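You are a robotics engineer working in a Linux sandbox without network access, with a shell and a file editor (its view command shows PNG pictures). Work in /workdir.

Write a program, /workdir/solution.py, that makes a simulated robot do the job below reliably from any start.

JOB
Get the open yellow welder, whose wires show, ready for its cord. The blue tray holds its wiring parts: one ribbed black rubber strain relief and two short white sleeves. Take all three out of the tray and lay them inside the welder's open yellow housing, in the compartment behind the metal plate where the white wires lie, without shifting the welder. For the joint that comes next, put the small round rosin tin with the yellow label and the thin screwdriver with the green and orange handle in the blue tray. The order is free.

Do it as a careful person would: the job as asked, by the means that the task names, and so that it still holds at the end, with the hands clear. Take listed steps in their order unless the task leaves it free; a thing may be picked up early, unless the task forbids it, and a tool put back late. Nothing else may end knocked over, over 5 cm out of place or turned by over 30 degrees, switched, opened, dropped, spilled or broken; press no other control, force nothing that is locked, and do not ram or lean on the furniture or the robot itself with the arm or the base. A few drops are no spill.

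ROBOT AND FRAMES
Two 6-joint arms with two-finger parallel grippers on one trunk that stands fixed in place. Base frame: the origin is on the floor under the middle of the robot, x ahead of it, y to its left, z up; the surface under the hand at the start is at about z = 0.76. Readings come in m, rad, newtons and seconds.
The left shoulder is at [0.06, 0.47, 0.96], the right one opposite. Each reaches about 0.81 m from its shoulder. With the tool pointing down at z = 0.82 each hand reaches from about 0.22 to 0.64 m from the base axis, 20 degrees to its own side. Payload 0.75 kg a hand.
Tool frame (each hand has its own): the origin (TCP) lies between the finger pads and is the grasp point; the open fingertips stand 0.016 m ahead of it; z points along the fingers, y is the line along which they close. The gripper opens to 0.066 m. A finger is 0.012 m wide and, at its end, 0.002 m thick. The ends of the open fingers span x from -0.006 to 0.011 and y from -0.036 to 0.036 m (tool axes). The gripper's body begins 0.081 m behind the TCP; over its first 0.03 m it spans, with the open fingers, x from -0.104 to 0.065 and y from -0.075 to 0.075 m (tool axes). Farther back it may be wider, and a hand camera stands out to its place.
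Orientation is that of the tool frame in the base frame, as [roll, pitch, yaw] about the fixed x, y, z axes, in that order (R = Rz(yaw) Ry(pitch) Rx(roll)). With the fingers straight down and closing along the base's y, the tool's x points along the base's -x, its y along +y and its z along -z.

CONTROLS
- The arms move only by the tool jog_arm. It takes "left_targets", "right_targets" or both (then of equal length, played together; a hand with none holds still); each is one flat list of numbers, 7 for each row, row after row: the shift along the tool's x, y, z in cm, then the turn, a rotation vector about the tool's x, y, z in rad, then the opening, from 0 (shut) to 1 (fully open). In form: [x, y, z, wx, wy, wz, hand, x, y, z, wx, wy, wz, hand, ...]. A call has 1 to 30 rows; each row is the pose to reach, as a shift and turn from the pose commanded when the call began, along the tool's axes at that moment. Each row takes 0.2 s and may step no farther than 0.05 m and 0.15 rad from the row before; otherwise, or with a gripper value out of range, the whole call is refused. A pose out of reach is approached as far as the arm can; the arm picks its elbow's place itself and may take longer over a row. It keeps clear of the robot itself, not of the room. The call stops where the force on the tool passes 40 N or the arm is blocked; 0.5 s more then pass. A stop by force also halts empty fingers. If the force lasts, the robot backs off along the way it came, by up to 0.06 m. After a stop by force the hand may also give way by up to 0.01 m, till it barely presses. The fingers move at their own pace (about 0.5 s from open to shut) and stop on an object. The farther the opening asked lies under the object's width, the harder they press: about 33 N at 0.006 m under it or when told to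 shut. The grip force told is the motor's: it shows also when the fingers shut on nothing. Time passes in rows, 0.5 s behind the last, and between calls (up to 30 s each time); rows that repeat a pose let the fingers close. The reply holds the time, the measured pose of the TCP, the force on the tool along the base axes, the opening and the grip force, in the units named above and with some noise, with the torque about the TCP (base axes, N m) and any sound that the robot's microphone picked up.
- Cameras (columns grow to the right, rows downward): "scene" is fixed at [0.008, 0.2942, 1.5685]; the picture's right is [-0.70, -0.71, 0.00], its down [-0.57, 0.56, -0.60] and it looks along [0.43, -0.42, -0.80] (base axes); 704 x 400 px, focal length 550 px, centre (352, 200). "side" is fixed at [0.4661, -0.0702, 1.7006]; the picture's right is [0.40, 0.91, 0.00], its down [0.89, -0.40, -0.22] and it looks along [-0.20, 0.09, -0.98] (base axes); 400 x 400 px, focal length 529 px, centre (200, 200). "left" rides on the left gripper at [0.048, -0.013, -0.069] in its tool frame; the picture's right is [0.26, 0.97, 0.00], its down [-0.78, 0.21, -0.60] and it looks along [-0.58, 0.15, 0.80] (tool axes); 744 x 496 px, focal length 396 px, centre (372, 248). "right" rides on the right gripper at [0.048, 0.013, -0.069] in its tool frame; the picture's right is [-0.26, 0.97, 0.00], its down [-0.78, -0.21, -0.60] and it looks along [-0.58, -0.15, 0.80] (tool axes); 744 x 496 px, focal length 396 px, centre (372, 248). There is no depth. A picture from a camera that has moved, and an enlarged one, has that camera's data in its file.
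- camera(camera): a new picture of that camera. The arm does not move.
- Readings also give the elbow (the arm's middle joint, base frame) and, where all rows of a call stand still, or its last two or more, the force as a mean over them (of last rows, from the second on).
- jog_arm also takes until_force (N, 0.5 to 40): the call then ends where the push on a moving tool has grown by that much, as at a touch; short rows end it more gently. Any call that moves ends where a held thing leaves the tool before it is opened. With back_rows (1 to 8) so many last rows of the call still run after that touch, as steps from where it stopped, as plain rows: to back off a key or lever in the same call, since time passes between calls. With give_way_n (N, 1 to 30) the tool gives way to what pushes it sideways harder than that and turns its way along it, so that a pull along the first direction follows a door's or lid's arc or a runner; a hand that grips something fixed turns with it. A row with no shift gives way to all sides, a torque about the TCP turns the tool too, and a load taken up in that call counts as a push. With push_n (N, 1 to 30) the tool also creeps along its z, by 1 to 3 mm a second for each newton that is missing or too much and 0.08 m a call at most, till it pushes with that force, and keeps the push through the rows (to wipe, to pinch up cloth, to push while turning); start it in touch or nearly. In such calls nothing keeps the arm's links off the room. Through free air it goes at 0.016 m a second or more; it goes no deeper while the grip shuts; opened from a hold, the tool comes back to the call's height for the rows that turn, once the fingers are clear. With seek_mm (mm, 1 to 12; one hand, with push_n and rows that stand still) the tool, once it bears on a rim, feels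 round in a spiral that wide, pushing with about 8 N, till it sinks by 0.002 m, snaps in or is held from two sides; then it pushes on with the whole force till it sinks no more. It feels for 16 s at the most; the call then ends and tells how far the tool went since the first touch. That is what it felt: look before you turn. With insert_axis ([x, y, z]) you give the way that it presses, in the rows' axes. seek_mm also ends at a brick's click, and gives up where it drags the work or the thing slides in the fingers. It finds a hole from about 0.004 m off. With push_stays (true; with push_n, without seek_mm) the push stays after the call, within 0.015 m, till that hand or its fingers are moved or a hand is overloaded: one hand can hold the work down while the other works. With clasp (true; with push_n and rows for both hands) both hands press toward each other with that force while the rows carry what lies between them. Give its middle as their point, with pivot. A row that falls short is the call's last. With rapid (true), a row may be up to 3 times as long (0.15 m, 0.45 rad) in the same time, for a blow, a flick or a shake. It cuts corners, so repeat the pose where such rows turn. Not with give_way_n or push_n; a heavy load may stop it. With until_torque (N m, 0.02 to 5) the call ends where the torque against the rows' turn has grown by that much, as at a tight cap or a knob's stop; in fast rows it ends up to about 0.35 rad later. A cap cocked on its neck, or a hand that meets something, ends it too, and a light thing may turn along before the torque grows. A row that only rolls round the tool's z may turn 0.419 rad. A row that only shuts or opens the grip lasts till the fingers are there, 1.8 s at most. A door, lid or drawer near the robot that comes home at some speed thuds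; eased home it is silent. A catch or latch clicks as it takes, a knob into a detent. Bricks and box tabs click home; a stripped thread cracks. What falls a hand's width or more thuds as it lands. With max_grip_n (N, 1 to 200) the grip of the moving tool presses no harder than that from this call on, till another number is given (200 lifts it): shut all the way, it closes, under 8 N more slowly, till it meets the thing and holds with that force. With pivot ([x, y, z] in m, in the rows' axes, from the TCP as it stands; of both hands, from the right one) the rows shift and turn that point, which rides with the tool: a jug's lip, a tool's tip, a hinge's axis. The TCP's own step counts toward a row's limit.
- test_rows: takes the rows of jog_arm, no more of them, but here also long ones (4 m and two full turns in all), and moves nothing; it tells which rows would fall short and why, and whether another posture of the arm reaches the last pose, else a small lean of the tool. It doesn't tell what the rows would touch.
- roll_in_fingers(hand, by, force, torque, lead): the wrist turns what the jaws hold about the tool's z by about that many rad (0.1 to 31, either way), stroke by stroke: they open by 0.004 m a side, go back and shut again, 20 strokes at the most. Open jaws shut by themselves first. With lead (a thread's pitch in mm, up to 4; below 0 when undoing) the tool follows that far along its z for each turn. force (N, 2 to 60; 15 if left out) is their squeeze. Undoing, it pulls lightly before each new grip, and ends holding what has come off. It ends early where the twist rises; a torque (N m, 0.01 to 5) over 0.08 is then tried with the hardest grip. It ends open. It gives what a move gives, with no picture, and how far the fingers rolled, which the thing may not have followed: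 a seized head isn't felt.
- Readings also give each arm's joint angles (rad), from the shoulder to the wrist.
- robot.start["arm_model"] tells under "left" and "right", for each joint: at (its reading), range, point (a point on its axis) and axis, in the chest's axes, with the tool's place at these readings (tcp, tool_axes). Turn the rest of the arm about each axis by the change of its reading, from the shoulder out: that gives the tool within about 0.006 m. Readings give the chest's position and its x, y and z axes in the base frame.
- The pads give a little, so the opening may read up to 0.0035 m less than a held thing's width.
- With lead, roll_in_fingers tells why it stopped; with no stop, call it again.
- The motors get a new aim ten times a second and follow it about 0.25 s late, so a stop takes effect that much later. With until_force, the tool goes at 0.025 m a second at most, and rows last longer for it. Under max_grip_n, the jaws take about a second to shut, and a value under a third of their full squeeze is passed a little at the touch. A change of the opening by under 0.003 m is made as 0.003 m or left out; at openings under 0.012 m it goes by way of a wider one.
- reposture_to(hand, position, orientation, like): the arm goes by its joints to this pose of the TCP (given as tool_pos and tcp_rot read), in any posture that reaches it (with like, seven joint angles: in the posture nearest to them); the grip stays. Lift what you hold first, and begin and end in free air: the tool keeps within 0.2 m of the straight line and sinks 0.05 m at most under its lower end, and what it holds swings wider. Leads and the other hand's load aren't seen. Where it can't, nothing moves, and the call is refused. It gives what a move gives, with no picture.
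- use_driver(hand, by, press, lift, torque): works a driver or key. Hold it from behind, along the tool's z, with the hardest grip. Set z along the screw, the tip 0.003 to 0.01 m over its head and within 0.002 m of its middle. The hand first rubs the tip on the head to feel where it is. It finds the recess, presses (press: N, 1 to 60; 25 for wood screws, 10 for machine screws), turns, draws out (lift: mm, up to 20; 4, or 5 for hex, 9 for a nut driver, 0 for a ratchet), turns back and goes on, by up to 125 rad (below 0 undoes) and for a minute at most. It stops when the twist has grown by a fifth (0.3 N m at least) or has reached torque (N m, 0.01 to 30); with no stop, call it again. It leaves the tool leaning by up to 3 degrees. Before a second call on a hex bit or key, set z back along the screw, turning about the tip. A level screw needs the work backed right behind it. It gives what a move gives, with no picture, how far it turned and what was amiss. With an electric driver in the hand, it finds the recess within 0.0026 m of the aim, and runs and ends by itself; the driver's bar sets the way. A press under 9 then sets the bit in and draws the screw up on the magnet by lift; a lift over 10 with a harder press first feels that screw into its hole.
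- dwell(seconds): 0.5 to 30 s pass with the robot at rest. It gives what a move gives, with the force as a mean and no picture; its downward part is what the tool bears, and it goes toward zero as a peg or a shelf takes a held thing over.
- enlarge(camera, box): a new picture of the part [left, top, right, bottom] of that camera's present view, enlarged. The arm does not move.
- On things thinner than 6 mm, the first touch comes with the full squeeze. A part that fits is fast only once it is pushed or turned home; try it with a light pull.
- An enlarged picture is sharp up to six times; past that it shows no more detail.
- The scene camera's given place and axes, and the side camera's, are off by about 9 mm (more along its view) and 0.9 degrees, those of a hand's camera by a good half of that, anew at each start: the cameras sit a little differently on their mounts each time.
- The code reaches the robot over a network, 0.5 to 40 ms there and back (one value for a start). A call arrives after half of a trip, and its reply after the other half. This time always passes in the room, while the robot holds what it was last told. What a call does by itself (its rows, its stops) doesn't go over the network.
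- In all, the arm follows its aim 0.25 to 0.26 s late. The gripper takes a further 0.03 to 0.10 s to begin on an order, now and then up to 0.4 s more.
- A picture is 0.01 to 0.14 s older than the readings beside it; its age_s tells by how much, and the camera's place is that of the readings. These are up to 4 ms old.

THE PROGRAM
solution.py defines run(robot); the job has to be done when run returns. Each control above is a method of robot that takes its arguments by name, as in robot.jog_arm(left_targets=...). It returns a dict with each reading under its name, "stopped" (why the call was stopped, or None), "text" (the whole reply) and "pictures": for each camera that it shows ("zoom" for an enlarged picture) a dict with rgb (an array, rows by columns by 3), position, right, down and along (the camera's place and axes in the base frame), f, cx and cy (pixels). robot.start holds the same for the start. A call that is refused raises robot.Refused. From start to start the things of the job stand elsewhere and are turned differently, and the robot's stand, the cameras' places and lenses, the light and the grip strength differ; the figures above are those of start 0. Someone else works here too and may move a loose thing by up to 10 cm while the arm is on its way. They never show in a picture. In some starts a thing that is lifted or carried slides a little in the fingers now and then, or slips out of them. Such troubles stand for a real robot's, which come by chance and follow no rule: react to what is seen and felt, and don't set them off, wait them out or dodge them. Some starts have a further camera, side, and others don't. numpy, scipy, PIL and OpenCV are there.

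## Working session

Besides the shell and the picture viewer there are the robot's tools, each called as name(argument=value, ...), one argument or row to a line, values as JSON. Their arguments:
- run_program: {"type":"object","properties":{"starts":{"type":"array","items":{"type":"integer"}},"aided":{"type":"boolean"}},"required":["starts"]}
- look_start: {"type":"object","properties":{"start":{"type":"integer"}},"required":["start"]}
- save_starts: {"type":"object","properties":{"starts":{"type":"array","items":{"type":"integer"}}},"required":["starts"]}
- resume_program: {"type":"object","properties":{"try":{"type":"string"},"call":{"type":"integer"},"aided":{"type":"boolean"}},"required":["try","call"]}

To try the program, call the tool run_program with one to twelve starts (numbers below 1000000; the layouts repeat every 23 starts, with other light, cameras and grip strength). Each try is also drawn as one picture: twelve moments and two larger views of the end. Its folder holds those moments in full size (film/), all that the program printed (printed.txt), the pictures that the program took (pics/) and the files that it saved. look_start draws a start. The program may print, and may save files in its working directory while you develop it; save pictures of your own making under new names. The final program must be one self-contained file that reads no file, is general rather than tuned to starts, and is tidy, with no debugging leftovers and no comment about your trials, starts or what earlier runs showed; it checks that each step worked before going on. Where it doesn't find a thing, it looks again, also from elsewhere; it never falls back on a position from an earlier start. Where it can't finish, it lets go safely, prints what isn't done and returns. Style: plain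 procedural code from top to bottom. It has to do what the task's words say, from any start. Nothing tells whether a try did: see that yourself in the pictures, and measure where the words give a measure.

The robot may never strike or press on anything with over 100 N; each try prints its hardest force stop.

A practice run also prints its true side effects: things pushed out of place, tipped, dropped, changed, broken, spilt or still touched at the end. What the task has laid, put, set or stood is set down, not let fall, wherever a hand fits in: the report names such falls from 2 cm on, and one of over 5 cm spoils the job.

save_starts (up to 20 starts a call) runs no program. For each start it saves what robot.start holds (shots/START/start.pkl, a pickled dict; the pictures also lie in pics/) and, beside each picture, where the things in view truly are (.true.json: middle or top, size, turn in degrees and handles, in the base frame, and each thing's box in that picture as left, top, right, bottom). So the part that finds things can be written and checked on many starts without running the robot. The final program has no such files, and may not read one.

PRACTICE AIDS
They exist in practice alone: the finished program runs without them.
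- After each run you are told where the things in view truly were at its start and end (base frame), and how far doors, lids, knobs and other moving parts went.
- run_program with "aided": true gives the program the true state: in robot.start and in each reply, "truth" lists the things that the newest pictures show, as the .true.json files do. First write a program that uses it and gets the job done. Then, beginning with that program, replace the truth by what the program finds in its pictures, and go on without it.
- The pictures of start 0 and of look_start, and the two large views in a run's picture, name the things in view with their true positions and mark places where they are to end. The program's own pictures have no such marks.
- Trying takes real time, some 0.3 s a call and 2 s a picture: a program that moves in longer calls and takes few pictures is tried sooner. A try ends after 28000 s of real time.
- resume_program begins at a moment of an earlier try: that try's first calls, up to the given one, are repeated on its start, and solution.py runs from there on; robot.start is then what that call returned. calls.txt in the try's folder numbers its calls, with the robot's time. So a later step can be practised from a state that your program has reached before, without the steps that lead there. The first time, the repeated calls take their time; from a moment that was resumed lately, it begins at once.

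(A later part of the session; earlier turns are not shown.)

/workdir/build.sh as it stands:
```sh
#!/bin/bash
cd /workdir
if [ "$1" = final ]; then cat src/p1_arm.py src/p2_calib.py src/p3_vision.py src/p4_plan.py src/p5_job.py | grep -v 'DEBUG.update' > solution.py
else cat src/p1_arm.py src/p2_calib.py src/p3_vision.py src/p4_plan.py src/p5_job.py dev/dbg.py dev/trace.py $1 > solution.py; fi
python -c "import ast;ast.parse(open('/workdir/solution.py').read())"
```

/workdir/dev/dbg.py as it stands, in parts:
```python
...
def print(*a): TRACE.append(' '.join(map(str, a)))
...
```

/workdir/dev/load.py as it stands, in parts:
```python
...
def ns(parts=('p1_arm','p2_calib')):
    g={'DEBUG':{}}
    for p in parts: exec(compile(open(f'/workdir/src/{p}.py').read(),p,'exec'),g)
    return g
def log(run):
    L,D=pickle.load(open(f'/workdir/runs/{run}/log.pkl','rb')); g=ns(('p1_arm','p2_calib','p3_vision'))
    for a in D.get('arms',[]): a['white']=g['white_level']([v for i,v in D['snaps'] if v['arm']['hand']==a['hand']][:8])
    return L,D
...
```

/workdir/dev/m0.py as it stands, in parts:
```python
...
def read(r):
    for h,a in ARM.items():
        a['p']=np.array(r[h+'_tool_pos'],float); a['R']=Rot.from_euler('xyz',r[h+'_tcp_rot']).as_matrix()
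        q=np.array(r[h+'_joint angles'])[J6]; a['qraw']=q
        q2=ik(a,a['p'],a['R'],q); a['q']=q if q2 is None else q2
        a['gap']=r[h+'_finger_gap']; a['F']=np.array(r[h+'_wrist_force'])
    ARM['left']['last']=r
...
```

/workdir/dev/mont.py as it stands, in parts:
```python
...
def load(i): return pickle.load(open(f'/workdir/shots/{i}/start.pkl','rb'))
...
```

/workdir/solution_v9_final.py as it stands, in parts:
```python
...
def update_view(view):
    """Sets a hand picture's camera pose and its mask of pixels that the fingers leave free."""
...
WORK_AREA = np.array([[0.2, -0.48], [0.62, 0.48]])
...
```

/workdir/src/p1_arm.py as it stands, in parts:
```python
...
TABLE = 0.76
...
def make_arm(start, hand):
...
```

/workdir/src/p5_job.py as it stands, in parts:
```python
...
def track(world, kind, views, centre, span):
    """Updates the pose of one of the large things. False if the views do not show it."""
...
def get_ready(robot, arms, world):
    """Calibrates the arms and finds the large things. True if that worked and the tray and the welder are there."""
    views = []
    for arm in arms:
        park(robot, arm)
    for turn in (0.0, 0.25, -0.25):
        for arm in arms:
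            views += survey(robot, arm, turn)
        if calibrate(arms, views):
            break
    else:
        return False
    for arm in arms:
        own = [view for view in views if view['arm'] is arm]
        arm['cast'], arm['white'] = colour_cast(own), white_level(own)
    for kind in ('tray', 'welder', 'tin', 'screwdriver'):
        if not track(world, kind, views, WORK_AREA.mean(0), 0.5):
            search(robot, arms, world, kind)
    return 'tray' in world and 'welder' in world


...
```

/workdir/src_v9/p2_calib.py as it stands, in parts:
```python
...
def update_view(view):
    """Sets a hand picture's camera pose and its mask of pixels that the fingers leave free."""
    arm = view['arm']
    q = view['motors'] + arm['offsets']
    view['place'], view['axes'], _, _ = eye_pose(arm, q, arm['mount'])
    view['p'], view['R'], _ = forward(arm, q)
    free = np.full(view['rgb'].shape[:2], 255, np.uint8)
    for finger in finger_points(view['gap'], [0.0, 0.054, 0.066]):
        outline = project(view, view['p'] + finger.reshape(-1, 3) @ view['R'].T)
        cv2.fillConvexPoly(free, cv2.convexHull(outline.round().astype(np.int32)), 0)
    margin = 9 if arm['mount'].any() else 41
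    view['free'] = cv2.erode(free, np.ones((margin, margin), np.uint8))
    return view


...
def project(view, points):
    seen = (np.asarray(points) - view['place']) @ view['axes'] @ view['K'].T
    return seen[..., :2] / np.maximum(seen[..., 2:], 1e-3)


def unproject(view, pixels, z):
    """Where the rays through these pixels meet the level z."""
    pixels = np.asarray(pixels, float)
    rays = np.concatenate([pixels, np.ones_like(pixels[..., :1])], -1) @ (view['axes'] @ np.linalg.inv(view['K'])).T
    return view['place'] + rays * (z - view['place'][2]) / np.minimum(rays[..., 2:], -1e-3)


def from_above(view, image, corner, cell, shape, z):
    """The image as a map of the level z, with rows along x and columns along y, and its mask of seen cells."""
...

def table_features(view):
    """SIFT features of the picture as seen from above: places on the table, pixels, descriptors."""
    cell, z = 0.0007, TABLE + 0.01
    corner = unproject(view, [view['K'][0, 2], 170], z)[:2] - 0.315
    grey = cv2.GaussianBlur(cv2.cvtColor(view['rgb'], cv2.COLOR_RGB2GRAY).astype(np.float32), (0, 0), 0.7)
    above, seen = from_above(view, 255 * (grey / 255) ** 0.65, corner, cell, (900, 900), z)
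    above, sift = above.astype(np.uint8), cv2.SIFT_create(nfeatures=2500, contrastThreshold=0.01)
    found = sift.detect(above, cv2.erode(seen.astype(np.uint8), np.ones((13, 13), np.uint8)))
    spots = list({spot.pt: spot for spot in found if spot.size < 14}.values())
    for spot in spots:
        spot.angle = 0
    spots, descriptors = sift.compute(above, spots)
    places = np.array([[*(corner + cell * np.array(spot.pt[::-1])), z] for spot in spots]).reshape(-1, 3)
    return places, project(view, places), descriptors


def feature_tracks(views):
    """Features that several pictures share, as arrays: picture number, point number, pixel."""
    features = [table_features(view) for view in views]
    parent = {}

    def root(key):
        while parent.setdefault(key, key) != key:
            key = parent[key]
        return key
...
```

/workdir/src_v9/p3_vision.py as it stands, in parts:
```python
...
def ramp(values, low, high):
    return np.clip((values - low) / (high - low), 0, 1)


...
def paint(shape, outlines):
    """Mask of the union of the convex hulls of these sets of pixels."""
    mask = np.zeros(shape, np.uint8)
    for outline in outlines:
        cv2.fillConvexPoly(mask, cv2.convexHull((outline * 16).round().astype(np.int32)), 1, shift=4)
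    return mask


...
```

```bash
cd /workdir && cat src/p3_vision.py
```

```text
# ---------------------------------------------------------------- shapes of the things

def block(x0, x1, y0, y1, z0, z1):
    return np.array([[x, y, z] for x in (x0, x1) for y in (y0, y1) for z in (z0, z1)])


def rod(*sections):
    """Outline points of a round body along x, from (x, radius) sections."""
    angles = np.arange(12) * np.pi / 6
    return np.array([[x, radius * np.cos(a), radius * np.sin(a)] for x, radius in sections for a in angles])


def disc(*sections):
    """Outline points of an upright round body, from (z, radius) sections."""
    angles = np.arange(32) * np.pi / 16
    return np.array([[radius * np.cos(a), radius * np.sin(a), z] for z, radius in sections for a in angles])


def slab(half_x, half_y, radius, z):
    """Outline points of a level rectangle with round corners."""
    return np.array([[sx * (half_x - radius + radius * np.cos(a)), sy * (half_y - radius + radius * np.sin(a)), z]
                     for sx in (-1, 1) for sy in (-1, 1) for a in np.linspace(0, np.pi / 2, 4)])


def tilted(points):
    """Welder points, given from the plane of its rim, which rises toward the handle's end."""
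    return np.asarray(points, float) @ rot([-0.12, 0, 0]).T + [0, 0, 0.0295]


# Each shape is a list of convex pieces with their colour. The welder's origin lies under the middle of
# its compartment, with y toward the metal plate; its foot points along -x. The tray is long along x.
# The round things have their origin on their axis, 'rest' above what they lie on.
SHAPES = {
    'tray': {'needs': 0.5, 'period': np.pi, 'level': 0.018, 'cell': 0.002, 'rest': 0.0, 'pieces': [
        ('blue', np.vstack([slab(0.0655, 0.0455, 0.01, 0.025), slab(0.0645, 0.044, 0.008, 0.0)]))]},
    'welder': {'needs': 0.42, 'period': 2 * np.pi, 'level': 0.028, 'cell': 0.002, 'rest': 0.0, 'pieces': [
        ('yellow', tilted(np.r_[slab(0.0595, 0.0232, 0.004, 0.0), slab(0.056, 0.022, 0.004, -0.016)] - [0.029, 0, 0])),
        ('yellow', tilted(block(-0.0255, 0.0305, -0.0228, 0.025, -0.025, -0.002))),
        ('yellow', tilted([[0.017 * np.cos(a), y, -0.016 * np.sin(a)]
                           for y in (-0.122, -0.02) for a in np.linspace(0, np.pi, 7)]))], 'ignored': [
        tilted(block(-0.033, 0.033, 0.0235, 0.07, -0.02, 0.027)), tilted(block(-0.07, 0.018, -0.01, 0.01, 0.0, 0.0))]},
    'tin': {'needs': 0.55, 'period': 0.0, 'level': 0.021, 'cell': 0.002, 'rest': 0.0, 'pieces': [
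        ('pale', disc((0.006, 0.028), (0.015, 0.032), (0.023, 0.0323)))]},
    'screwdriver': {'needs': 0.4, 'period': 2 * np.pi, 'level': 0.0, 'cell': 0.001, 'rest': 0.007, 'pieces': [
        ('green', rod((-0.066, 0.006), (-0.058, 0.0078), (-0.04, 0.0075), (-0.025, 0.0055))),
        ('orange', rod((-0.024, 0.0055), (-0.005, 0.004))),
        ('pale', rod((-0.004, 0.002), (0.069, 0.0018)))]},
    'sleeve': {'needs': 0.45, 'period': np.pi, 'level': 0.0, 'cell': 0.0007, 'rest': 0.0025, 'pieces': [
        ('white', rod((-0.0125, 0.0025), (0.0125, 0.0025)))]},
    'strain relief': {'needs': 0.45, 'period': 2 * np.pi, 'level': 0.0, 'cell': 0.001, 'rest': 0.0075, 'pieces': [
        ('black', rod((-0.022, 0.0032), (0.002, 0.006), (0.007, 0.006))),
        ('black', rod((0.006, 0.0075), (0.009, 0.0075))),
        ('black', rod((0.009, 0.0038), (0.022, 0.0036)))]},
}
PARTS = {'sleeve': 2, 'strain relief': 1}
TRAY_FLOOR, TRAY_INSIDE = 0.0038, np.array([0.0625, 0.0425])
WORK_AREA = np.array([[0.2, -0.48], [0.62, 0.48]])


def thing_at(kind, p, yaw, pitch=0.0):
    return {'kind': kind, 'p': np.array(p, float), 'yaw': yaw, 'pitch': pitch}


def axes_of(thing):
    return rot([0, 0, thing['yaw']]) @ rot([0, -thing['pitch'], 0])


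def to_world(thing, points):
    return thing['p'] + np.asarray(points) @ axes_of(thing).T


def to_local(thing, points):
    return (np.asarray(points) - thing['p']) @ axes_of(thing)


# ---------------------------------------------------------------- finding the things

def ramp(values, low, high):
    return np.clip((values - low) / (high - low), 0, 1)


def colour_cast(views):
    """A camera's colour cast, from the dark grey mat."""
    pixels = np.vstack([view['rgb'][view['free'] > 0][::7] for view in views]).astype(float) + 1
    bright = pixels.mean(1)
    mat = (np.ptp(pixels, axis=1) < 0.35 * bright) & (bright < np.median(bright))
    cast = pixels[mat].mean(0)
    return (cast / cast.mean() / [0.98, 0.98, 1.04]).astype(np.float32)


def white_level(views):
    """The value at which a camera's pictures are saturated."""
    return float(np.median([np.percentile(cv2.GaussianBlur(view['rgb'], (0, 0), 1.5).max(2), 99.95) for view in views]))


def colour(view, name):
    """How well each pixel fits a colour, from -1 to 1, and 0 on the fingers."""
    if 'colours' not in view:
        rgb = cv2.GaussianBlur(view['rgb'].astype(np.float32), (0, 0), 0.7) * (255 / view['arm']['white'])
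        clipped = ramp(rgb.min(2), 215, 245)[..., None]
        r, g, b = np.moveaxis(rgb / (view['arm']['cast'] * (1 - clipped) + clipped), 2, 0)
        top, low = np.maximum(np.maximum(r, g), b) + 8, np.minimum(np.minimum(r, g), b)
        mat = min(np.percentile(low[view['free'] > 0], 25), 70) + 6
        blue = ramp((b - r) / top, 0.11, 0.21) * ramp((b - g) / top, -0.02, 0.04)
        yellow = ramp((np.minimum(r, g) - b) / top, 0.15, 0.29) * ramp(g / r.clip(1), 0.6, 0.72)
        yellow *= ramp(top / mat, 1.6, 2.1)
        yellow = np.maximum(yellow, ramp(rgb[..., :2].min(2), 190, 220) * ramp(rgb[..., 0] - rgb[..., 2], -14, -4))
        cool = np.minimum(b - r, rgb[..., 2] - rgb[..., 0])
        neutral = (1 - ramp(cool / top, 0.07, 0.17)) * (1 - ramp((r - b) / top, 0.17, 0.31))
        # The black rubber differs from the black mat by its glints and edges.
        without_glints = cv2.morphologyEx(low, cv2.MORPH_OPEN, np.ones((5, 5)))
        edges = cv2.morphologyEx(cv2.GaussianBlur(g, (0, 0), 0.8), cv2.MORPH_GRADIENT, np.ones((3, 3)))
        edges = cv2.morphologyEx(edges, cv2.MORPH_CLOSE, np.ones((7, 7)))
        dark = (1 - ramp(b - r, 24, 44)) * (1 - ramp(r - b, 40, 75)) * (1 - ramp(without_glints, 120, 170))
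        rough = ramp(edges - np.percentile(edges[view['free'] > 0], 25), 2.5, 6.5)
        shares = {
            'blue': np.maximum(blue, 0.5 * clipped[..., 0]), 'yellow': yellow,
            'white': neutral * ramp(low, 90, 130), 'black': dark * rough,
            'pale': (1 - blue) * ramp(top / mat, 1.7, 2.3) * (1 - ramp((r - b) / top, 0.3, 0.45)),
            'green': ramp((g - r) / top, 0.12, 0.24) * ramp((g - b) / top, -0.02, 0.05),
            'orange': ramp((r - b) / top, 0.2, 0.35) * ramp((r - g) / top, 0.06, 0.16)}
        view['colours'] = {key: np.where(view['free'] > 0, 2 * share - 1, 0).astype(np.float32)
                           for key, share in shares.items()}
    return view['colours'][name]


def paint(shape, outlines):
    """Mask of the union of the convex hulls of these sets of pixels."""
    mask = np.zeros(shape, np.uint8)
    for outline in outlines:
        cv2.fillConvexPoly(mask, cv2.convexHull((outline * 16).round().astype(np.int32)), 1, shift=4)
    return mask


def candidates(kind, views, z, low, high, allowed):
    """The allowed poses between the corners low and high at which the views, seen from above, best show a shape."""
    shape = SHAPES[kind]
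    cell, pieces = shape['cell'], shape['pieces']
    radius = int(max(np.linalg.norm(points[:, :2], axis=1).max() for _, points in pieces) / cell) + 6
    corner, size = low - radius * cell, tuple(((high - low) / cell).astype(int) + 2 * radius)
    maps = {}
    for name in {name for name, _ in pieces}:
        seen = [from_above(view, colour(view, name), corner, cell, size, z + shape['level']) for view in views]
        maps[name] = sum(image * mask for image, mask in seen) / np.maximum(sum(mask for _, mask in seen), 1)
    best, yaws = np.full(size, -9.0, np.float32), np.zeros(size)
    for yaw in np.arange(0, max(shape['period'], 0.01), min(0.26, 6.0 / radius)):
        score = 0
        for name, image in maps.items():
            inside = paint((2 * radius + 1,) * 2, [(points @ rot([0, 0, yaw]).T)[:, 1::-1] / cell + radius
                                                   for own, points in pieces if own == name])
            around = cv2.dilate(inside, np.ones((11, 11))) - cv2.dilate(inside, np.ones((3, 3)))
            template = (inside / inside.sum() - around / around.sum()) / 2 / len(maps)
            score = score + cv2.filter2D(image.astype(np.float32), -1, template, borderType=cv2.BORDER_CONSTANT)
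        yaws[score > best] = yaw
        best = np.maximum(best, score)
    best, yaws, found = best[radius:-radius, radius:-radius].copy(), yaws[radius:-radius, radius:-radius], []
    rows, columns = np.indices(best.shape) * cell
    best[~allowed(np.stack([low[0] + rows, low[1] + columns, z + 0 * rows], -1))] = -9
    while len(found) < (5 if kind in PARTS else 2) and best.max() > 0.3:
        i, j = np.unravel_index(best.argmax(), best.shape)
        found.append(thing_at(kind, [*(low + cell * np.array([i, j])), z], yaws[i, j]))
        for along in np.linspace(-0.7, 0.7, 9) * radius:
            centre = np.array([i, j]) + along * heading(yaws[i, j])[:2]
            cv2.circle(best, centre[::-1].astype(int).tolist(), radius // 4, -9, -1)
    return found


def outlines(thing, view):
    """The thing's silhouette in a picture: a part of the picture, and a mask in it for each colour."""
    shape = SHAPES[thing['kind']]
    pieces = [(name, project(view, to_world(thing, points)).clip(-2000, 2000)) for name, points in shape['pieces']]
    pixels, size = np.vstack([pixels for _, pixels in pieces]), np.array(view['free'].shape[::-1])
    low = np.clip(pixels.min(0) - 14, 0, size - 2).astype(int)
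    high = np.clip(pixels.max(0) + 15, low + 1, size).astype(int)
    ignored = paint((high - low)[::-1], [project(view, to_world(thing, points)).clip(-2000, 2000) - low
                                         for points in shape.get('ignored', [])])
    masks = {name: paint(ignored.shape, [pixels - low for own, pixels in pieces if own == name]) & ~ignored
             for name in {name for name, _ in pieces}}
    return (slice(low[1], high[1]), slice(low[0], high[0])), masks


def overlap(thing, views):
    return sum(float(np.vdot(colour(view, name)[part], mask)) for view in views
               for part, masks in [outlines(thing, view)] for name, mask in masks.items())


def fit(thing, views, leaning=False):
    """The pose near a guess at which the shape covers its colours best. A leaning thing may also rise and pitch."""
    kind, shape = thing['kind'], SHAPES[thing['kind']]
    radius = max(np.linalg.norm(points[:, :2], axis=1).max() for _, points in shape['pieces'])
    ways = np.diag([1.0, 1.0, 1.0, 1.5 / radius, 1.5 / radius])[[True, True, leaning, shape['period'] > 0, leaning]]
    pose, step, best = np.r_[thing['p'], thing['yaw'], thing['pitch']], 2 * shape['cell'], overlap(thing, views)
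    while step > 0.00015:
        nearby = pose + step * np.vstack([ways, -ways])
        scores = [overlap(thing_at(kind, other[:3], *other[3:]), views) for other in nearby]
        if max(scores) > best:
            pose, best = nearby[np.argmax(scores)], max(scores)
        else:
            step /= 2
    return rate(thing_at(kind, pose[:3], wrap(pose[3]), pose[4]), views)


def rate(thing, views):
    """Adds how much better a thing's colours fit inside its outline than around it, and the most of it in view."""
    corners = np.vstack([points for _, points in SHAPES[thing['kind']]['pieces']])
    inner, sums = to_world(thing, (corners + corners[:, None]).reshape(-1, 3) / 2), np.zeros(4)
    thing['seen'] = 0.0
    for view in views:
        part, masks = outlines(thing, view)
        free = view['free'][part] > 0
        for name, mask in masks.items():
            around = (cv2.dilate(mask, np.ones((21, 21))) - cv2.dilate(mask, np.ones((7, 7)))) * free
            share = (colour(view, name)[part] + 1) / 2
            sums += np.vdot(share, mask * free), (mask * free).sum(), np.vdot(share, around), around.sum()
        columns, rows = np.clip(project(view, inner), -1, view['free'].shape[::-1]).astype(int).T + 1
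        thing['seen'] = max(thing['seen'], np.mean(np.pad(view['free'], 1)[rows, columns] > 0))
    thing['match'] = sums[0] / max(sums[1], 1) - sums[2] / max(sums[3], 1)
    return thing


def is_seen(thing):
    return thing['match'] > SHAPES[thing['kind']]['needs'] and thing['seen'] > 0.6


def in_tray(world, points, margin=0.0):
    return (np.abs(to_local(world['tray'], points)[..., :2]) < TRAY_INSIDE - margin).all(-1)


def in_housing(world, points):
    x, y, _ = np.moveaxis(to_local(world['welder'], points), -1, 0)
    return (np.abs(x + 0.029) < 0.058) & (np.abs(y) < 0.0215)


def in_compartment(world, point):
    return in_housing(world, point) and to_local(world['welder'], point)[0] > -0.021


def support(world, points):
    """Height of the table, or of the floor or rim of the tray or the housing, under these points."""
    height = np.full(np.shape(points)[:-1], TABLE)
    if 'tray' in world:
        height = np.where(in_tray(world, points, -0.0025), TABLE + 0.025, height)
        height = np.where(in_tray(world, points), TABLE + TRAY_FLOOR, height)
    if 'welder' in world:
        x, y, _ = np.moveaxis(to_local(world['welder'], points), -1, 0)
        floor = TABLE + np.where(x < -0.025, 0.0145, 0.0097) - 0.12 * y
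        height = np.where(in_housing(world, points), floor, height)
    return height


def on_free_table(world, points):
    """True where the points lie beside the large things, short of the clutter on the bench behind the welder."""
    x, y, _ = np.moveaxis(to_local(world['welder'], points), -1, 0)
    covered = (np.abs(x) < np.where(y > 0, 0.037, 0.018)) & (np.abs(y - 0.028) < 0.152)
    covered |= (np.abs(x + 0.029) < 0.061) & (np.abs(y) < 0.025) | in_tray(world, points, -0.005)
    loose = balls_of([world[kind] for kind in ('tin', 'screwdriver') if kind in world])
    near, _ = cKDTree(loose[:, :2]).query(points[..., :2])
    return ~covered & (near > 0.009) & (x < 0.04)


def in_work_area(points):
    return ((points[..., :2] > WORK_AREA[0]) & (points[..., :2] < WORK_AREA[1])).all(-1)


def locate(guess, views, world):
    """Fits a thing at the height of what it lies on. The screwdriver is too long to lie flat in the tray."""
    kind, p = guess['kind'], guess['p']
    if kind == 'screwdriver' and 'tray' in world and in_tray(world, to_world(guess, [-0.035, 0, 0]), -0.005):
        return fit(thing_at(kind, [*p[:2], TABLE + 0.02], guess['yaw'], 0.15), views, leaning=True)
    level = TABLE if kind in ('tray', 'welder', 'screwdriver') else support(world, p)
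    thing = fit(thing_at(kind, [*p[:2], level + SHAPES[kind]['rest']], guess['yaw']), views)
    if kind in PARTS and in_housing(world, p):
        leaning = fit(thing, views, leaning=True)
        if abs(leaning['p'][2] - thing['p'][2] - 0.002) < 0.005 and abs(leaning['pitch']) < 0.45:
            return leaning
    return thing


def find(kind, views, world, centre, span, allowed=in_work_area):
    """The things of a kind that the views show at allowed places within span of the centre, the best match first."""
    shape, found = SHAPES[kind], []
    low, high = np.maximum(centre[:2] - span, WORK_AREA[0]), np.minimum(centre[:2] + span, WORK_AREA[1])
    for guess in candidates(kind, views, centre[2] + shape['rest'], low, high, allowed):
        thing = locate(guess, views, world)
        if shape['period'] > np.pi and kind != 'screwdriver':
            thing = max(thing, fit(dict(thing, yaw=thing['yaw'] + np.pi), views), key=lambda way: way['match'])
        if is_seen(thing) and allowed(thing['p'] + np.clip(guess['p'] - thing['p'], -0.003, 0.003)):
            found.append(thing)
    found.sort(key=lambda thing: -thing['match'])
    apart = [0.016, 0.0035] if kind == 'sleeve' else 0.025
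    return [thing for i, thing in enumerate(found)
            if all((np.abs(to_local(other, thing['p'])[:2]) > apart).any() for other in found[:i])]


def through(view, rim, kind):
    """The view with all blanked but what it shows through an opening with this rim. Glare hides a sleeve."""
    free = view['free'] * paint(view['free'].shape, [project(view, rim).clip(-2000, 2000)])
    if kind == 'sleeve':
        size = int(0.014 * view['K'][0, 0] / np.linalg.norm(rim.mean(0) - view['place']))
        glare = cv2.morphologyEx((colour(view, 'white') > -0.6).astype(np.uint8), cv2.MORPH_OPEN,
                                 cv2.getStructuringElement(cv2.MORPH_ELLIPSE, (size, size)))
        free[cv2.dilate(glare, np.ones((5, 5))) > 0] = 0
    return dict(view, free=free, colours={name: colour(view, name) * (free > 0) for name in ('white', 'black')})


def parts_in_tray(views, world):
    tray = world['tray']
    rim, middle = to_world(tray, slab(*TRAY_INSIDE, 0.006, 0.025)), tray['p'] + TRAY_FLOOR * UP
    parts = []
    for kind in PARTS:
        parts += find(kind, [through(view, rim, kind) for view in views], world, middle, 0.075, partial(in_tray, world))
    return [part for part in parts if not is_glint(part, parts)]


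def parts_in_housing(views, world):
    """The wiring parts in the welder's foot and compartment, as far as they can be told from its wires."""
    welder, parts = world['welder'], []
    rim = to_world(welder, tilted(slab(0.0575, 0.021, 0.003, 0.0) - [0.029, 0, 0]))
    for kind in PARTS:
        inner = [through(view, rim, kind) for view in views]
        found = find(kind, inner, world, to_world(welder, [-0.029, 0, 0.013]), 0.065, partial(in_housing, world))
        parts += [part for part in found if part['match'] > 0.5 and stands_out(part, inner)]
    return [part for part in parts if not is_glint(part, parts)
            and (to_local(welder, part['p'])[0] < -0.009 or abs(np.sin(part['yaw'] - welder['yaw'])) < 0.7)]


def parts_on_table(views, world, kind, centre):
    """Wiring parts on the free table. Two views must agree, as things beyond its edge can look alike."""
    parts = find(kind, views, world, np.r_[centre[:2], TABLE], 0.13, partial(on_free_table, world))
    return [part for part in parts if part['match'] > 0.6 and stands_out(part, views)
            and sum(is_seen(rate(dict(part), [view])) for view in views) > 1]


def stands_out(part, views):
    """False for what is rather a piece of a long edge or stripe."""
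    length = np.ptp(BALLS[part['kind']][:, 0]) + 0.006
    beyond = [rate(dict(part, p=to_world(part, [way * length, 0, 0])), views) for way in (-1, 1)]
    return max(thing['match'] for thing in beyond) < 0.6 * part['match']


def is_glint(part, parts):
    """True for a sleeve that is rather the shine along the strain relief."""
    return part['kind'] == 'sleeve' and any(
        (np.abs(to_local(other, part['p'])[:2]) < [0.02, 0.0045]).all() for other in parts if other['kind'] != 'sleeve')
```

```bash
cd /workdir && cat > dev/prof.py <<'E'
import sys,time,resource; sys.path.insert(0,'dev')
from load import *
globals().update(g:=ns(('p1_arm','p2_calib','p3_vision','p4_plan','p5_job')))
L,D=pickle.load(open(f'runs/{sys.argv[1]}/log.pkl','rb'))
rss=lambda:resource.getrusage(0).ru_maxrss//1024
arms=[make_arm(L[0][2],h) for h in ('left','right')]
views=[update_view(dict(arm=arms[v['arm']['hand']=='right'],rgb=v['rgb'],K=v['K'],gap=v['gap'],motors=v['motors'])) for i,v in D['snaps'][:16]]
print('base',rss())
def timed(name):
    f=g[name]
    def h(*a,**k):
        t,w=time.process_time(),time.time(); r=f(*a,**k); T.setdefault(name,[0,0]); T[name][0]+=time.process_time()-t; T[name][1]+=time.time()-w; return r
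    g[name]=h
T={}
for n in ('table_features','feature_tracks','calibrate','colour_cast','white_level','track','candidates','colour','fit','rate'): timed(n)
print(g['calibrate'](arms,views),rss())
for arm in arms:
    own=[v for v in views if v['arm'] is arm]; arm['cast'],arm['white']=g['colour_cast'](own),g['white_level'](own)
world={'tried':[]}
for kind in ('tray','welder','tin','screwdriver'): print(kind,g['track'](world,kind,views,WORK_AREA.mean(0),0.5),world[kind]['p'],rss())
print({k:np.round(v,1).tolist() for k,v in T.items()})
print(g['DEBUG']['x'][:25])
E
python dev/prof.py 048_start138; env | grep -i thread; python -c "import cv2;print(cv2.getNumThreads())"; sed -n 34,42p runs/049_start152/calls.txt; ls -la --time-style=full-iso runs/049_start15{0,2,6,8} | cut -c24-
```

```text
base 178
True 371
tray True [0.3677 0.0068 0.76  ] 411
welder True [0.5025 0.0348 0.76  ] 411
tin True [0.3933 0.138  0.76  ] 412
screwdriver True [ 0.4393 -0.192   0.767 ] 475
{'table_features': [8.1, 7.1], 'feature_tracks': [15.4, 14.3], 'calibrate': [16.2, 14.7], 'colour_cast': [0.2, 0.1], 'white_level': [0.2, 0.2], 'colour': [1.3, 1.3], 'candidates': [14.3, 13.8], 'rate': [0.2, 0.2], 'fit': [6.7, 6.7], 'track': [21.0, 20.6]}
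[-0.0019  0.0023 -0.0063  0.0166 -0.0155 -0.0145  0.0025 -0.0014  0.0018 -0.0006 -0.0032  0.0002  0.0036  0.0048 -0.0051 -0.0239 -0.001   0.0149  0.0062  0.0014 -0.0074 -0.0004  0.0014  0.0002  0.    ]
2
34 59.4 s jog_arm
35 59.4 s camera
36 63.0 s jog_arm
37 63.0 s camera
38 68.2 s jog_arm
39 71.5 s jog_arm
40 71.8 s camera
41 74.6 s jog_arm
42 75.0 s camera


ent  4096 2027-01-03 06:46:03.112779635 +0000 .
ent  4096 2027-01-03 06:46:19.576778895 +0000 ..
ent  4096 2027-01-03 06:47:06.860776772 +0000 .link
ent  4096 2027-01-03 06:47:03.235301789 +0000 pics
ent     0 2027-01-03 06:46:03.040779638 +0000 printed.txt
ent 79269 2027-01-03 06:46:02.469855062 +0000 solution.py



ent    4096 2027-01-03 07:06:58.792723244 +0000 .
ent    4096 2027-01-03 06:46:19.576778895 +0000 ..
ent    4832 1970-01-01 00:00:00.000000000 +0000 calls.txt
ent    4096 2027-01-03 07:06:58.740723246 +0000 film
ent 1429550 1970-01-01 00:00:00.000000000 +0000 film.png
ent    4096 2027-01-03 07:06:39.524724109 +0000 pics
ent       6 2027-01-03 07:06:44.012723907 +0000 printed.txt
ent   79269 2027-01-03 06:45:46.282699206 +0000 solution.py



ent    4096 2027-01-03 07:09:37.696716107 +0000 .
ent    4096 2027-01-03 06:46:19.576778895 +0000 ..
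ent    6172 1970-01-01 00:00:00.000000000 +0000 calls.txt
ent    4096 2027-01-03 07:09:37.668716109 +0000 film
ent 1415254 1970-01-01 00:00:00.000000000 +0000 film.png
ent    4096 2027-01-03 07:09:17.908716996 +0000 pics
ent       6 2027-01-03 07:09:22.068716809 +0000 printed.txt
ent   79269 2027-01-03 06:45:46.904793355 +0000 solution.py



ent    4096 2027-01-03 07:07:20.412722273 +0000 .
ent    4096 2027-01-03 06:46:19.576778895 +0000 ..
ent    4910 1970-01-01 00:00:00.000000000 +0000 calls.txt
ent    4096 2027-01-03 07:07:20.372722275 +0000 film
ent 1431806 1970-01-01 00:00:00.000000000 +0000 film.png
ent    4096 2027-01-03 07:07:01.136723138 +0000 pics
ent       6 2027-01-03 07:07:06.120722915 +0000 printed.txt
ent   79269 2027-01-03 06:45:46.456455654 +0000 solution.py
```

```bash
cd /workdir && python - <<'E'
s=open('src/p2_calib.py').read()
a,b=s.index('def table_features'),s.index('def feature_tracks')
s=s[:a]+'''def table_features(view):
    """SIFT features of the picture as seen from above, in four tiles: places on the table, pixels, descriptors."""
    cell, z, size, border = 0.0007, TABLE + 0.01, 450, 30
    middle = unproject(view, [view['K'][0, 2], 170], z)[:2]
    grey = cv2.GaussianBlur(cv2.cvtColor(view['rgb'], cv2.COLOR_RGB2GRAY).astype(np.float32), (0, 0), 0.7)
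    grey, sift, features = 255 * (grey / 255) ** 0.65, cv2.SIFT_create(contrastThreshold=0.01), []
    for corner in middle - cell * (size * np.array([(0, 0), (0, 1), (1, 0), (1, 1)]) + border):
        above, seen = from_above(view, grey, corner, cell, (size + 2 * border,) * 2, z)
        mask = cv2.erode(seen.astype(np.uint8), np.ones((13, 13))) * np.pad(np.ones((size, size), np.uint8), border)
        spots = list({spot.pt: spot for spot in sift.detect(above.astype(np.uint8), mask) if spot.size < 14}.values())
        for spot in spots:
            spot.angle = 0
        if spots:
            features += [(spot.response, [*(corner + cell * np.array(spot.pt[::-1])), z], descriptor)
                         for spot, descriptor in zip(*sift.compute(above.astype(np.uint8), spots))]
    features = sorted(features, key=lambda feature: -feature[0])[:1600]
    places = np.array([place for _, place, _ in features]).reshape(-1, 3)
    return places, project(view, places), np.array([descriptor for _, _, descriptor in features])


'''+s[b:]
s=s.replace('''    view['free'] = cv2.erode(free, np.ones((margin, margin), np.uint8))
''','''    view['free'], view['colours'] = cv2.erode(free, np.ones((margin, margin), np.uint8)), {}
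''')
open('src/p2_calib.py','w').write(s)

s=open('src/p3_vision.py').read()
a,b=s.index('def colour(view'),s.index('def paint(')
s=s[:a]+'''def colour_share(view, name):
    """How well each pixel fits a colour, from 0 to 1."""
    rgb = cv2.GaussianBlur(view['rgb'].astype(np.float32), (0, 0), 0.7) * (255 / view['arm']['white'])
    clipped = ramp(rgb.min(2), 215, 245)[..., None]
    r, g, b = np.moveaxis(rgb / (view['arm']['cast'] * (1 - clipped) + clipped), 2, 0)
    top, low = np.maximum(np.maximum(r, g), b) + 8, np.minimum(np.minimum(r, g), b)
    if name == 'green':
        return ramp((g - r) / top, 0.12, 0.24) * ramp((g - b) / top, -0.02, 0.05)
    if name == 'orange':
        return ramp((r - b) / top, 0.2, 0.35) * ramp((r - g) / top, 0.06, 0.16)
    if name == 'white':
        cool = np.minimum(b - r, rgb[..., 2] - rgb[..., 0])
        return (1 - ramp(cool / top, 0.07, 0.17)) * (1 - ramp((r - b) / top, 0.17, 0.31)) * ramp(low, 90, 130)
    if name == 'black':
        # The black rubber differs from the black mat by its glints and edges.
        without_glints = cv2.morphologyEx(low, cv2.MORPH_OPEN, np.ones((5, 5)))
        edges = cv2.morphologyEx(cv2.GaussianBlur(g, (0, 0), 0.8), cv2.MORPH_GRADIENT, np.ones((3, 3)))
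        edges = cv2.morphologyEx(edges, cv2.MORPH_CLOSE, np.ones((7, 7)))
        dark = (1 - ramp(b - r, 24, 44)) * (1 - ramp(r - b, 40, 75)) * (1 - ramp(without_glints, 120, 170))
        return dark * ramp(edges - np.percentile(edges[view['free'] > 0], 25), 2.5, 6.5)
    mat = min(np.percentile(low[view['free'] > 0], 25), 70) + 6
    if name == 'yellow':
        yellow = ramp((np.minimum(r, g) - b) / top, 0.15, 0.29) * ramp(g / r.clip(1), 0.6, 0.72)
        glaring = ramp(rgb[..., :2].min(2), 190, 220) * ramp(rgb[..., 0] - rgb[..., 2], -14, -4)
        return np.maximum(yellow * ramp(top / mat, 1.6, 2.1), glaring)
    blue = ramp((b - r) / top, 0.11, 0.21) * ramp((b - g) / top, -0.02, 0.04)
    if name == 'pale':
        return (1 - blue) * ramp(top / mat, 1.7, 2.3) * (1 - ramp((r - b) / top, 0.3, 0.45))
    return np.maximum(blue, 0.5 * clipped[..., 0])


def colour(view, name):
    """A colour's score for each pixel, from -1 to 1, and 0 on the fingers."""
    if name not in view['colours']:
        view['colours'][name] = np.where(view['free'] > 0, 2 * colour_share(view, name) - 1, 0).astype(np.float32)
    return view['colours'][name]


'''+s[b:]
s=s.replace('''        seen = [from_above(view, colour(view, name), corner, cell, size, z + shape['level']) for view in views]
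        maps[name] = sum(image * mask for image, mask in seen) / np.maximum(sum(mask for _, mask in seen), 1)
''','''        total, count = np.zeros((2, *size), np.float32)
        for view in views:
            image, seen = from_above(view, colour(view, name), corner, cell, size, z + shape['level'])
            total += image * seen
            count += seen
        maps[name] = total / np.maximum(count, 1)
''').replace("cv2.filter2D(image.astype(np.float32), -1","cv2.filter2D(image, -1")
open('src/p3_vision.py','w').write(s)

s=open('src/p5_job.py').read()
s=s.replace('''        if not track(world, kind, views, WORK_AREA.mean(0), 0.5):''','''        if not track(world, kind, [dict(view, colours={}) for view in views], WORK_AREA.mean(0), 0.5):''')
open('src/p5_job.py','w').write(s)
E
python dev/prof.py 048_start138
cat > dev/cmpcal.py <<'E'
import sys,pickle,glob,numpy as np
np.set_printoptions(precision=1,suppress=True,linewidth=200)
def ns(d):
    g={'DEBUG':{}}
    for p in sorted(glob.glob(d+'/p*.py')): exec(compile(open(p).read(),p,'exec'),g)
    return g
A,B=ns('src_v9'),ns('src')
for run in sys.argv[1:]:
    L,D=pickle.load(open(f'runs/{run}/log.pkl','rb')); out=[]; vs=[]
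    for g in (A,B):
        arms=[g['make_arm'](L[0][2],h) for h in ('left','right')]
        qs=[g['posture'](a,np.array([0.42,y,0.77]),g['pointing_down'](0,0.4)) for a,y in zip(arms,(0.05,-0.2))]
        views=[g['update_view'](dict(arm=arms[v['arm']['hand']=='right'],rgb=v['rgb'],K=v['K'],gap=v['gap'],motors=v['motors'])) for i,v in D['snaps'][:16]]
        nf=[len(g['table_features'](v)[0]) for v in views[::5]]
        ok=g['calibrate'](arms,views)
        for a in arms:
            own=[v for v in views if v['arm'] is a]; a['cast'],a['white']=g['colour_cast'](own),g['white_level'](own)
        out.append((ok,nf,int(g['DEBUG']['good'].min()),int(g['DEBUG']['good'].sum()),np.array([g['forward'](a,q+a['offsets'])[0] for a,q in zip(arms,qs)])))
    v=views[3]; va={k:x for k,x in v.items() if k!='colours'}
    dc=max(np.abs(A['colour'](va,n)-B['colour'](v,n)).max() for n in 'blue yellow white black pale green orange'.split())
    print(run,out[0][:4],out[1][:4],'tip diff mm',((out[1][4]-out[0][4])*1e3).ravel(),'colour diff',dc,flush=True)
E
(python dev/cmpcal.py 048_start138 048_start133 048_start140 038_start130 & python dev/cmpcal.py 048_start135 048_start136 048_start141; wait)
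```

```text
base 178
True 247
tray True [0.3675 0.0065 0.76  ] 247
welder True [0.5025 0.0345 0.76  ] 261
tin True [0.3932 0.138  0.76  ] 283
screwdriver True [ 0.439  -0.1917  0.767 ] 376
{'table_features': [12.4, 10.9], 'feature_tracks': [19.7, 18.2], 'calibrate': [21.1, 18.9], 'colour_cast': [0.4, 0.3], 'white_level': [0.3, 0.3], 'colour': [4.3, 4.3], 'candidates': [17.3, 16.9], 'rate': [0.2, 0.2], 'fit': [7.0, 7.0], 'track': [24.3, 23.9]}
[-0.0017  0.0028 -0.0067  0.0168 -0.0152 -0.0143  0.0025 -0.0013  0.0017 -0.0004 -0.0033  0.0002  0.0037  0.0046 -0.0046 -0.0241 -0.0012  0.0144  0.0062  0.0014 -0.0074 -0.0004  0.0013  0.0002 -0.0001]
048_start135 (True, [424, 534, 658, 276], 46, 1869) (True, [422, 535, 667, 276], 45, 1923) tip diff mm [ 0.  -0.2  0.   0.1 -0.  -0.1] colour diff 0.0
048_start138 (True, [320, 492, 658, 324], 50, 1644) (True, [321, 494, 666, 324], 50, 1645) tip diff mm [-0.1 -0.1 -0.2 -0.1 -0.1 -0.1] colour diff 0.0
048_start136 (True, [298, 568, 294, 170], 28, 1483) (True, [305, 570, 296, 170], 30, 1476) tip diff mm [-0.1 -0.  -0.1 -0.1 -0.   0. ] colour diff 0.0
048_start133 (True, [249, 294, 578, 239], 31, 1178) (True, [250, 296, 588, 240], 34, 1175) tip diff mm [-0.  -0.   0.1  0.1  0.   0.1] colour diff 0.0
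048_start141 (True, [167, 363, 811, 436], 37, 1667) (True, [171, 364, 819, 436], 39, 1652) tip diff mm [-0.  -0.  -0.1 -0.1 -0.1  0.2] colour diff 0.0
048_start140 (True, [372, 551, 442, 224], 39, 1779) (True, [375, 555, 448, 226], 39, 1830) tip diff mm [ 0.  -0.1  0.  -0.2 -0.2  0.2] colour diff 0.0
038_start130 (True, [567, 610, 365, 160], 41, 1709) (True, [572, 615, 368, 160], 36, 1744) tip diff mm [-0.2 -0.   0.1 -0.2 -0.   0.1] colour diff 0.0
```

```bash
cd /workdir && python - <<'E'
s=open('src/p2_calib.py').read()
a,b=s.index('def table_features'),s.index('def feature_tracks')
s=s[:a]+'''def table_features(view):
    """SIFT features of the picture as seen from above, tile by tile: places on the table, pixels, descriptors."""
    cell, z, size, border = 0.0007, TABLE + 0.01, 450, 30
    middle = unproject(view, [view['K'][0, 2], 170], z)[:2]
    grey = cv2.GaussianBlur(cv2.cvtColor(view['rgb'], cv2.COLOR_RGB2GRAY).astype(np.float32), (0, 0), 0.7)
    grey, core = 255 * (grey / 255) ** 0.65, np.pad(np.ones((size, size), np.uint8), border)
    sift, places, descriptors = cv2.SIFT_create(nfeatures=1000, contrastThreshold=0.01), [], []
    for corner in middle - cell * (size * np.array([(0, 0), (0, 1), (1, 0), (1, 1)]) + border):
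        above, seen = (image.astype(np.uint8) for image in from_above(view, grey, corner, cell, core.shape, z))
        found = sift.detect(above, core * cv2.erode(seen, np.ones((13, 13), np.uint8)))
        spots = list({spot.pt: spot for spot in found if spot.size < 14}.values())
        for spot in spots:
            spot.angle = 0
        for spot, descriptor in zip(*sift.compute(above, spots)) if spots else []:
            places.append([*(corner + cell * np.array(spot.pt[::-1])), z])
            descriptors.append(descriptor)
    places = np.array(places).reshape(-1, 3)
    return places, project(view, places), np.array(descriptors)


'''+s[b:]
open('src/p2_calib.py','w').write(s)
E
(python dev/cmpcal.py 048_start138 048_start133 & python dev/cmpcal.py 048_start136 048_start141; wait); python dev/prof.py 048_start140 | head -6
./build.sh final; awk 'length>120' solution.py; grep -nE 'DEBUG|truth|open\(' solution.py; python -m pyflakes solution.py 2>&1 | head -3; cp solution.py solution_v10_final.py; rm -rf src_v10; cp -r src src_v10; wc -l solution.py
```

```text
048_start136 (True, [298, 568, 294, 170], 28, 1483) (True, [305, 570, 296, 170], 24, 1477) tip diff mm [ 0.1 -0.1 -0.1 -0.1 -0.1  0.1] colour diff 0.0
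048_start138 (True, [320, 492, 658, 324], 50, 1644) (True, [321, 494, 666, 324], 52, 1617) tip diff mm [ 0.   0.1 -0.1 -0.1 -0.1  0. ] colour diff 0.0
048_start133 (True, [249, 294, 578, 239], 31, 1178) (True, [250, 296, 588, 240], 27, 1187) tip diff mm [-0.2 -0.2  0.  -0.2 -0.1  0.2] colour diff 0.0
048_start141 (True, [167, 363, 811, 436], 37, 1667) (True, [171, 364, 819, 436], 37, 1591) tip diff mm [ 0.  -0.1  0.  -0.1 -0.3  0.3] colour diff 0.0
base 179
True 248
tray True [0.315  0.0585 0.76  ] 248
welder True [0.4492 0.0865 0.76  ] 262
tin True [0.3405 0.1888 0.76  ] 283
screwdriver True [ 0.446 -0.192  0.767] 371
python3.13: No module named pyflakes
1562 solution.py
```

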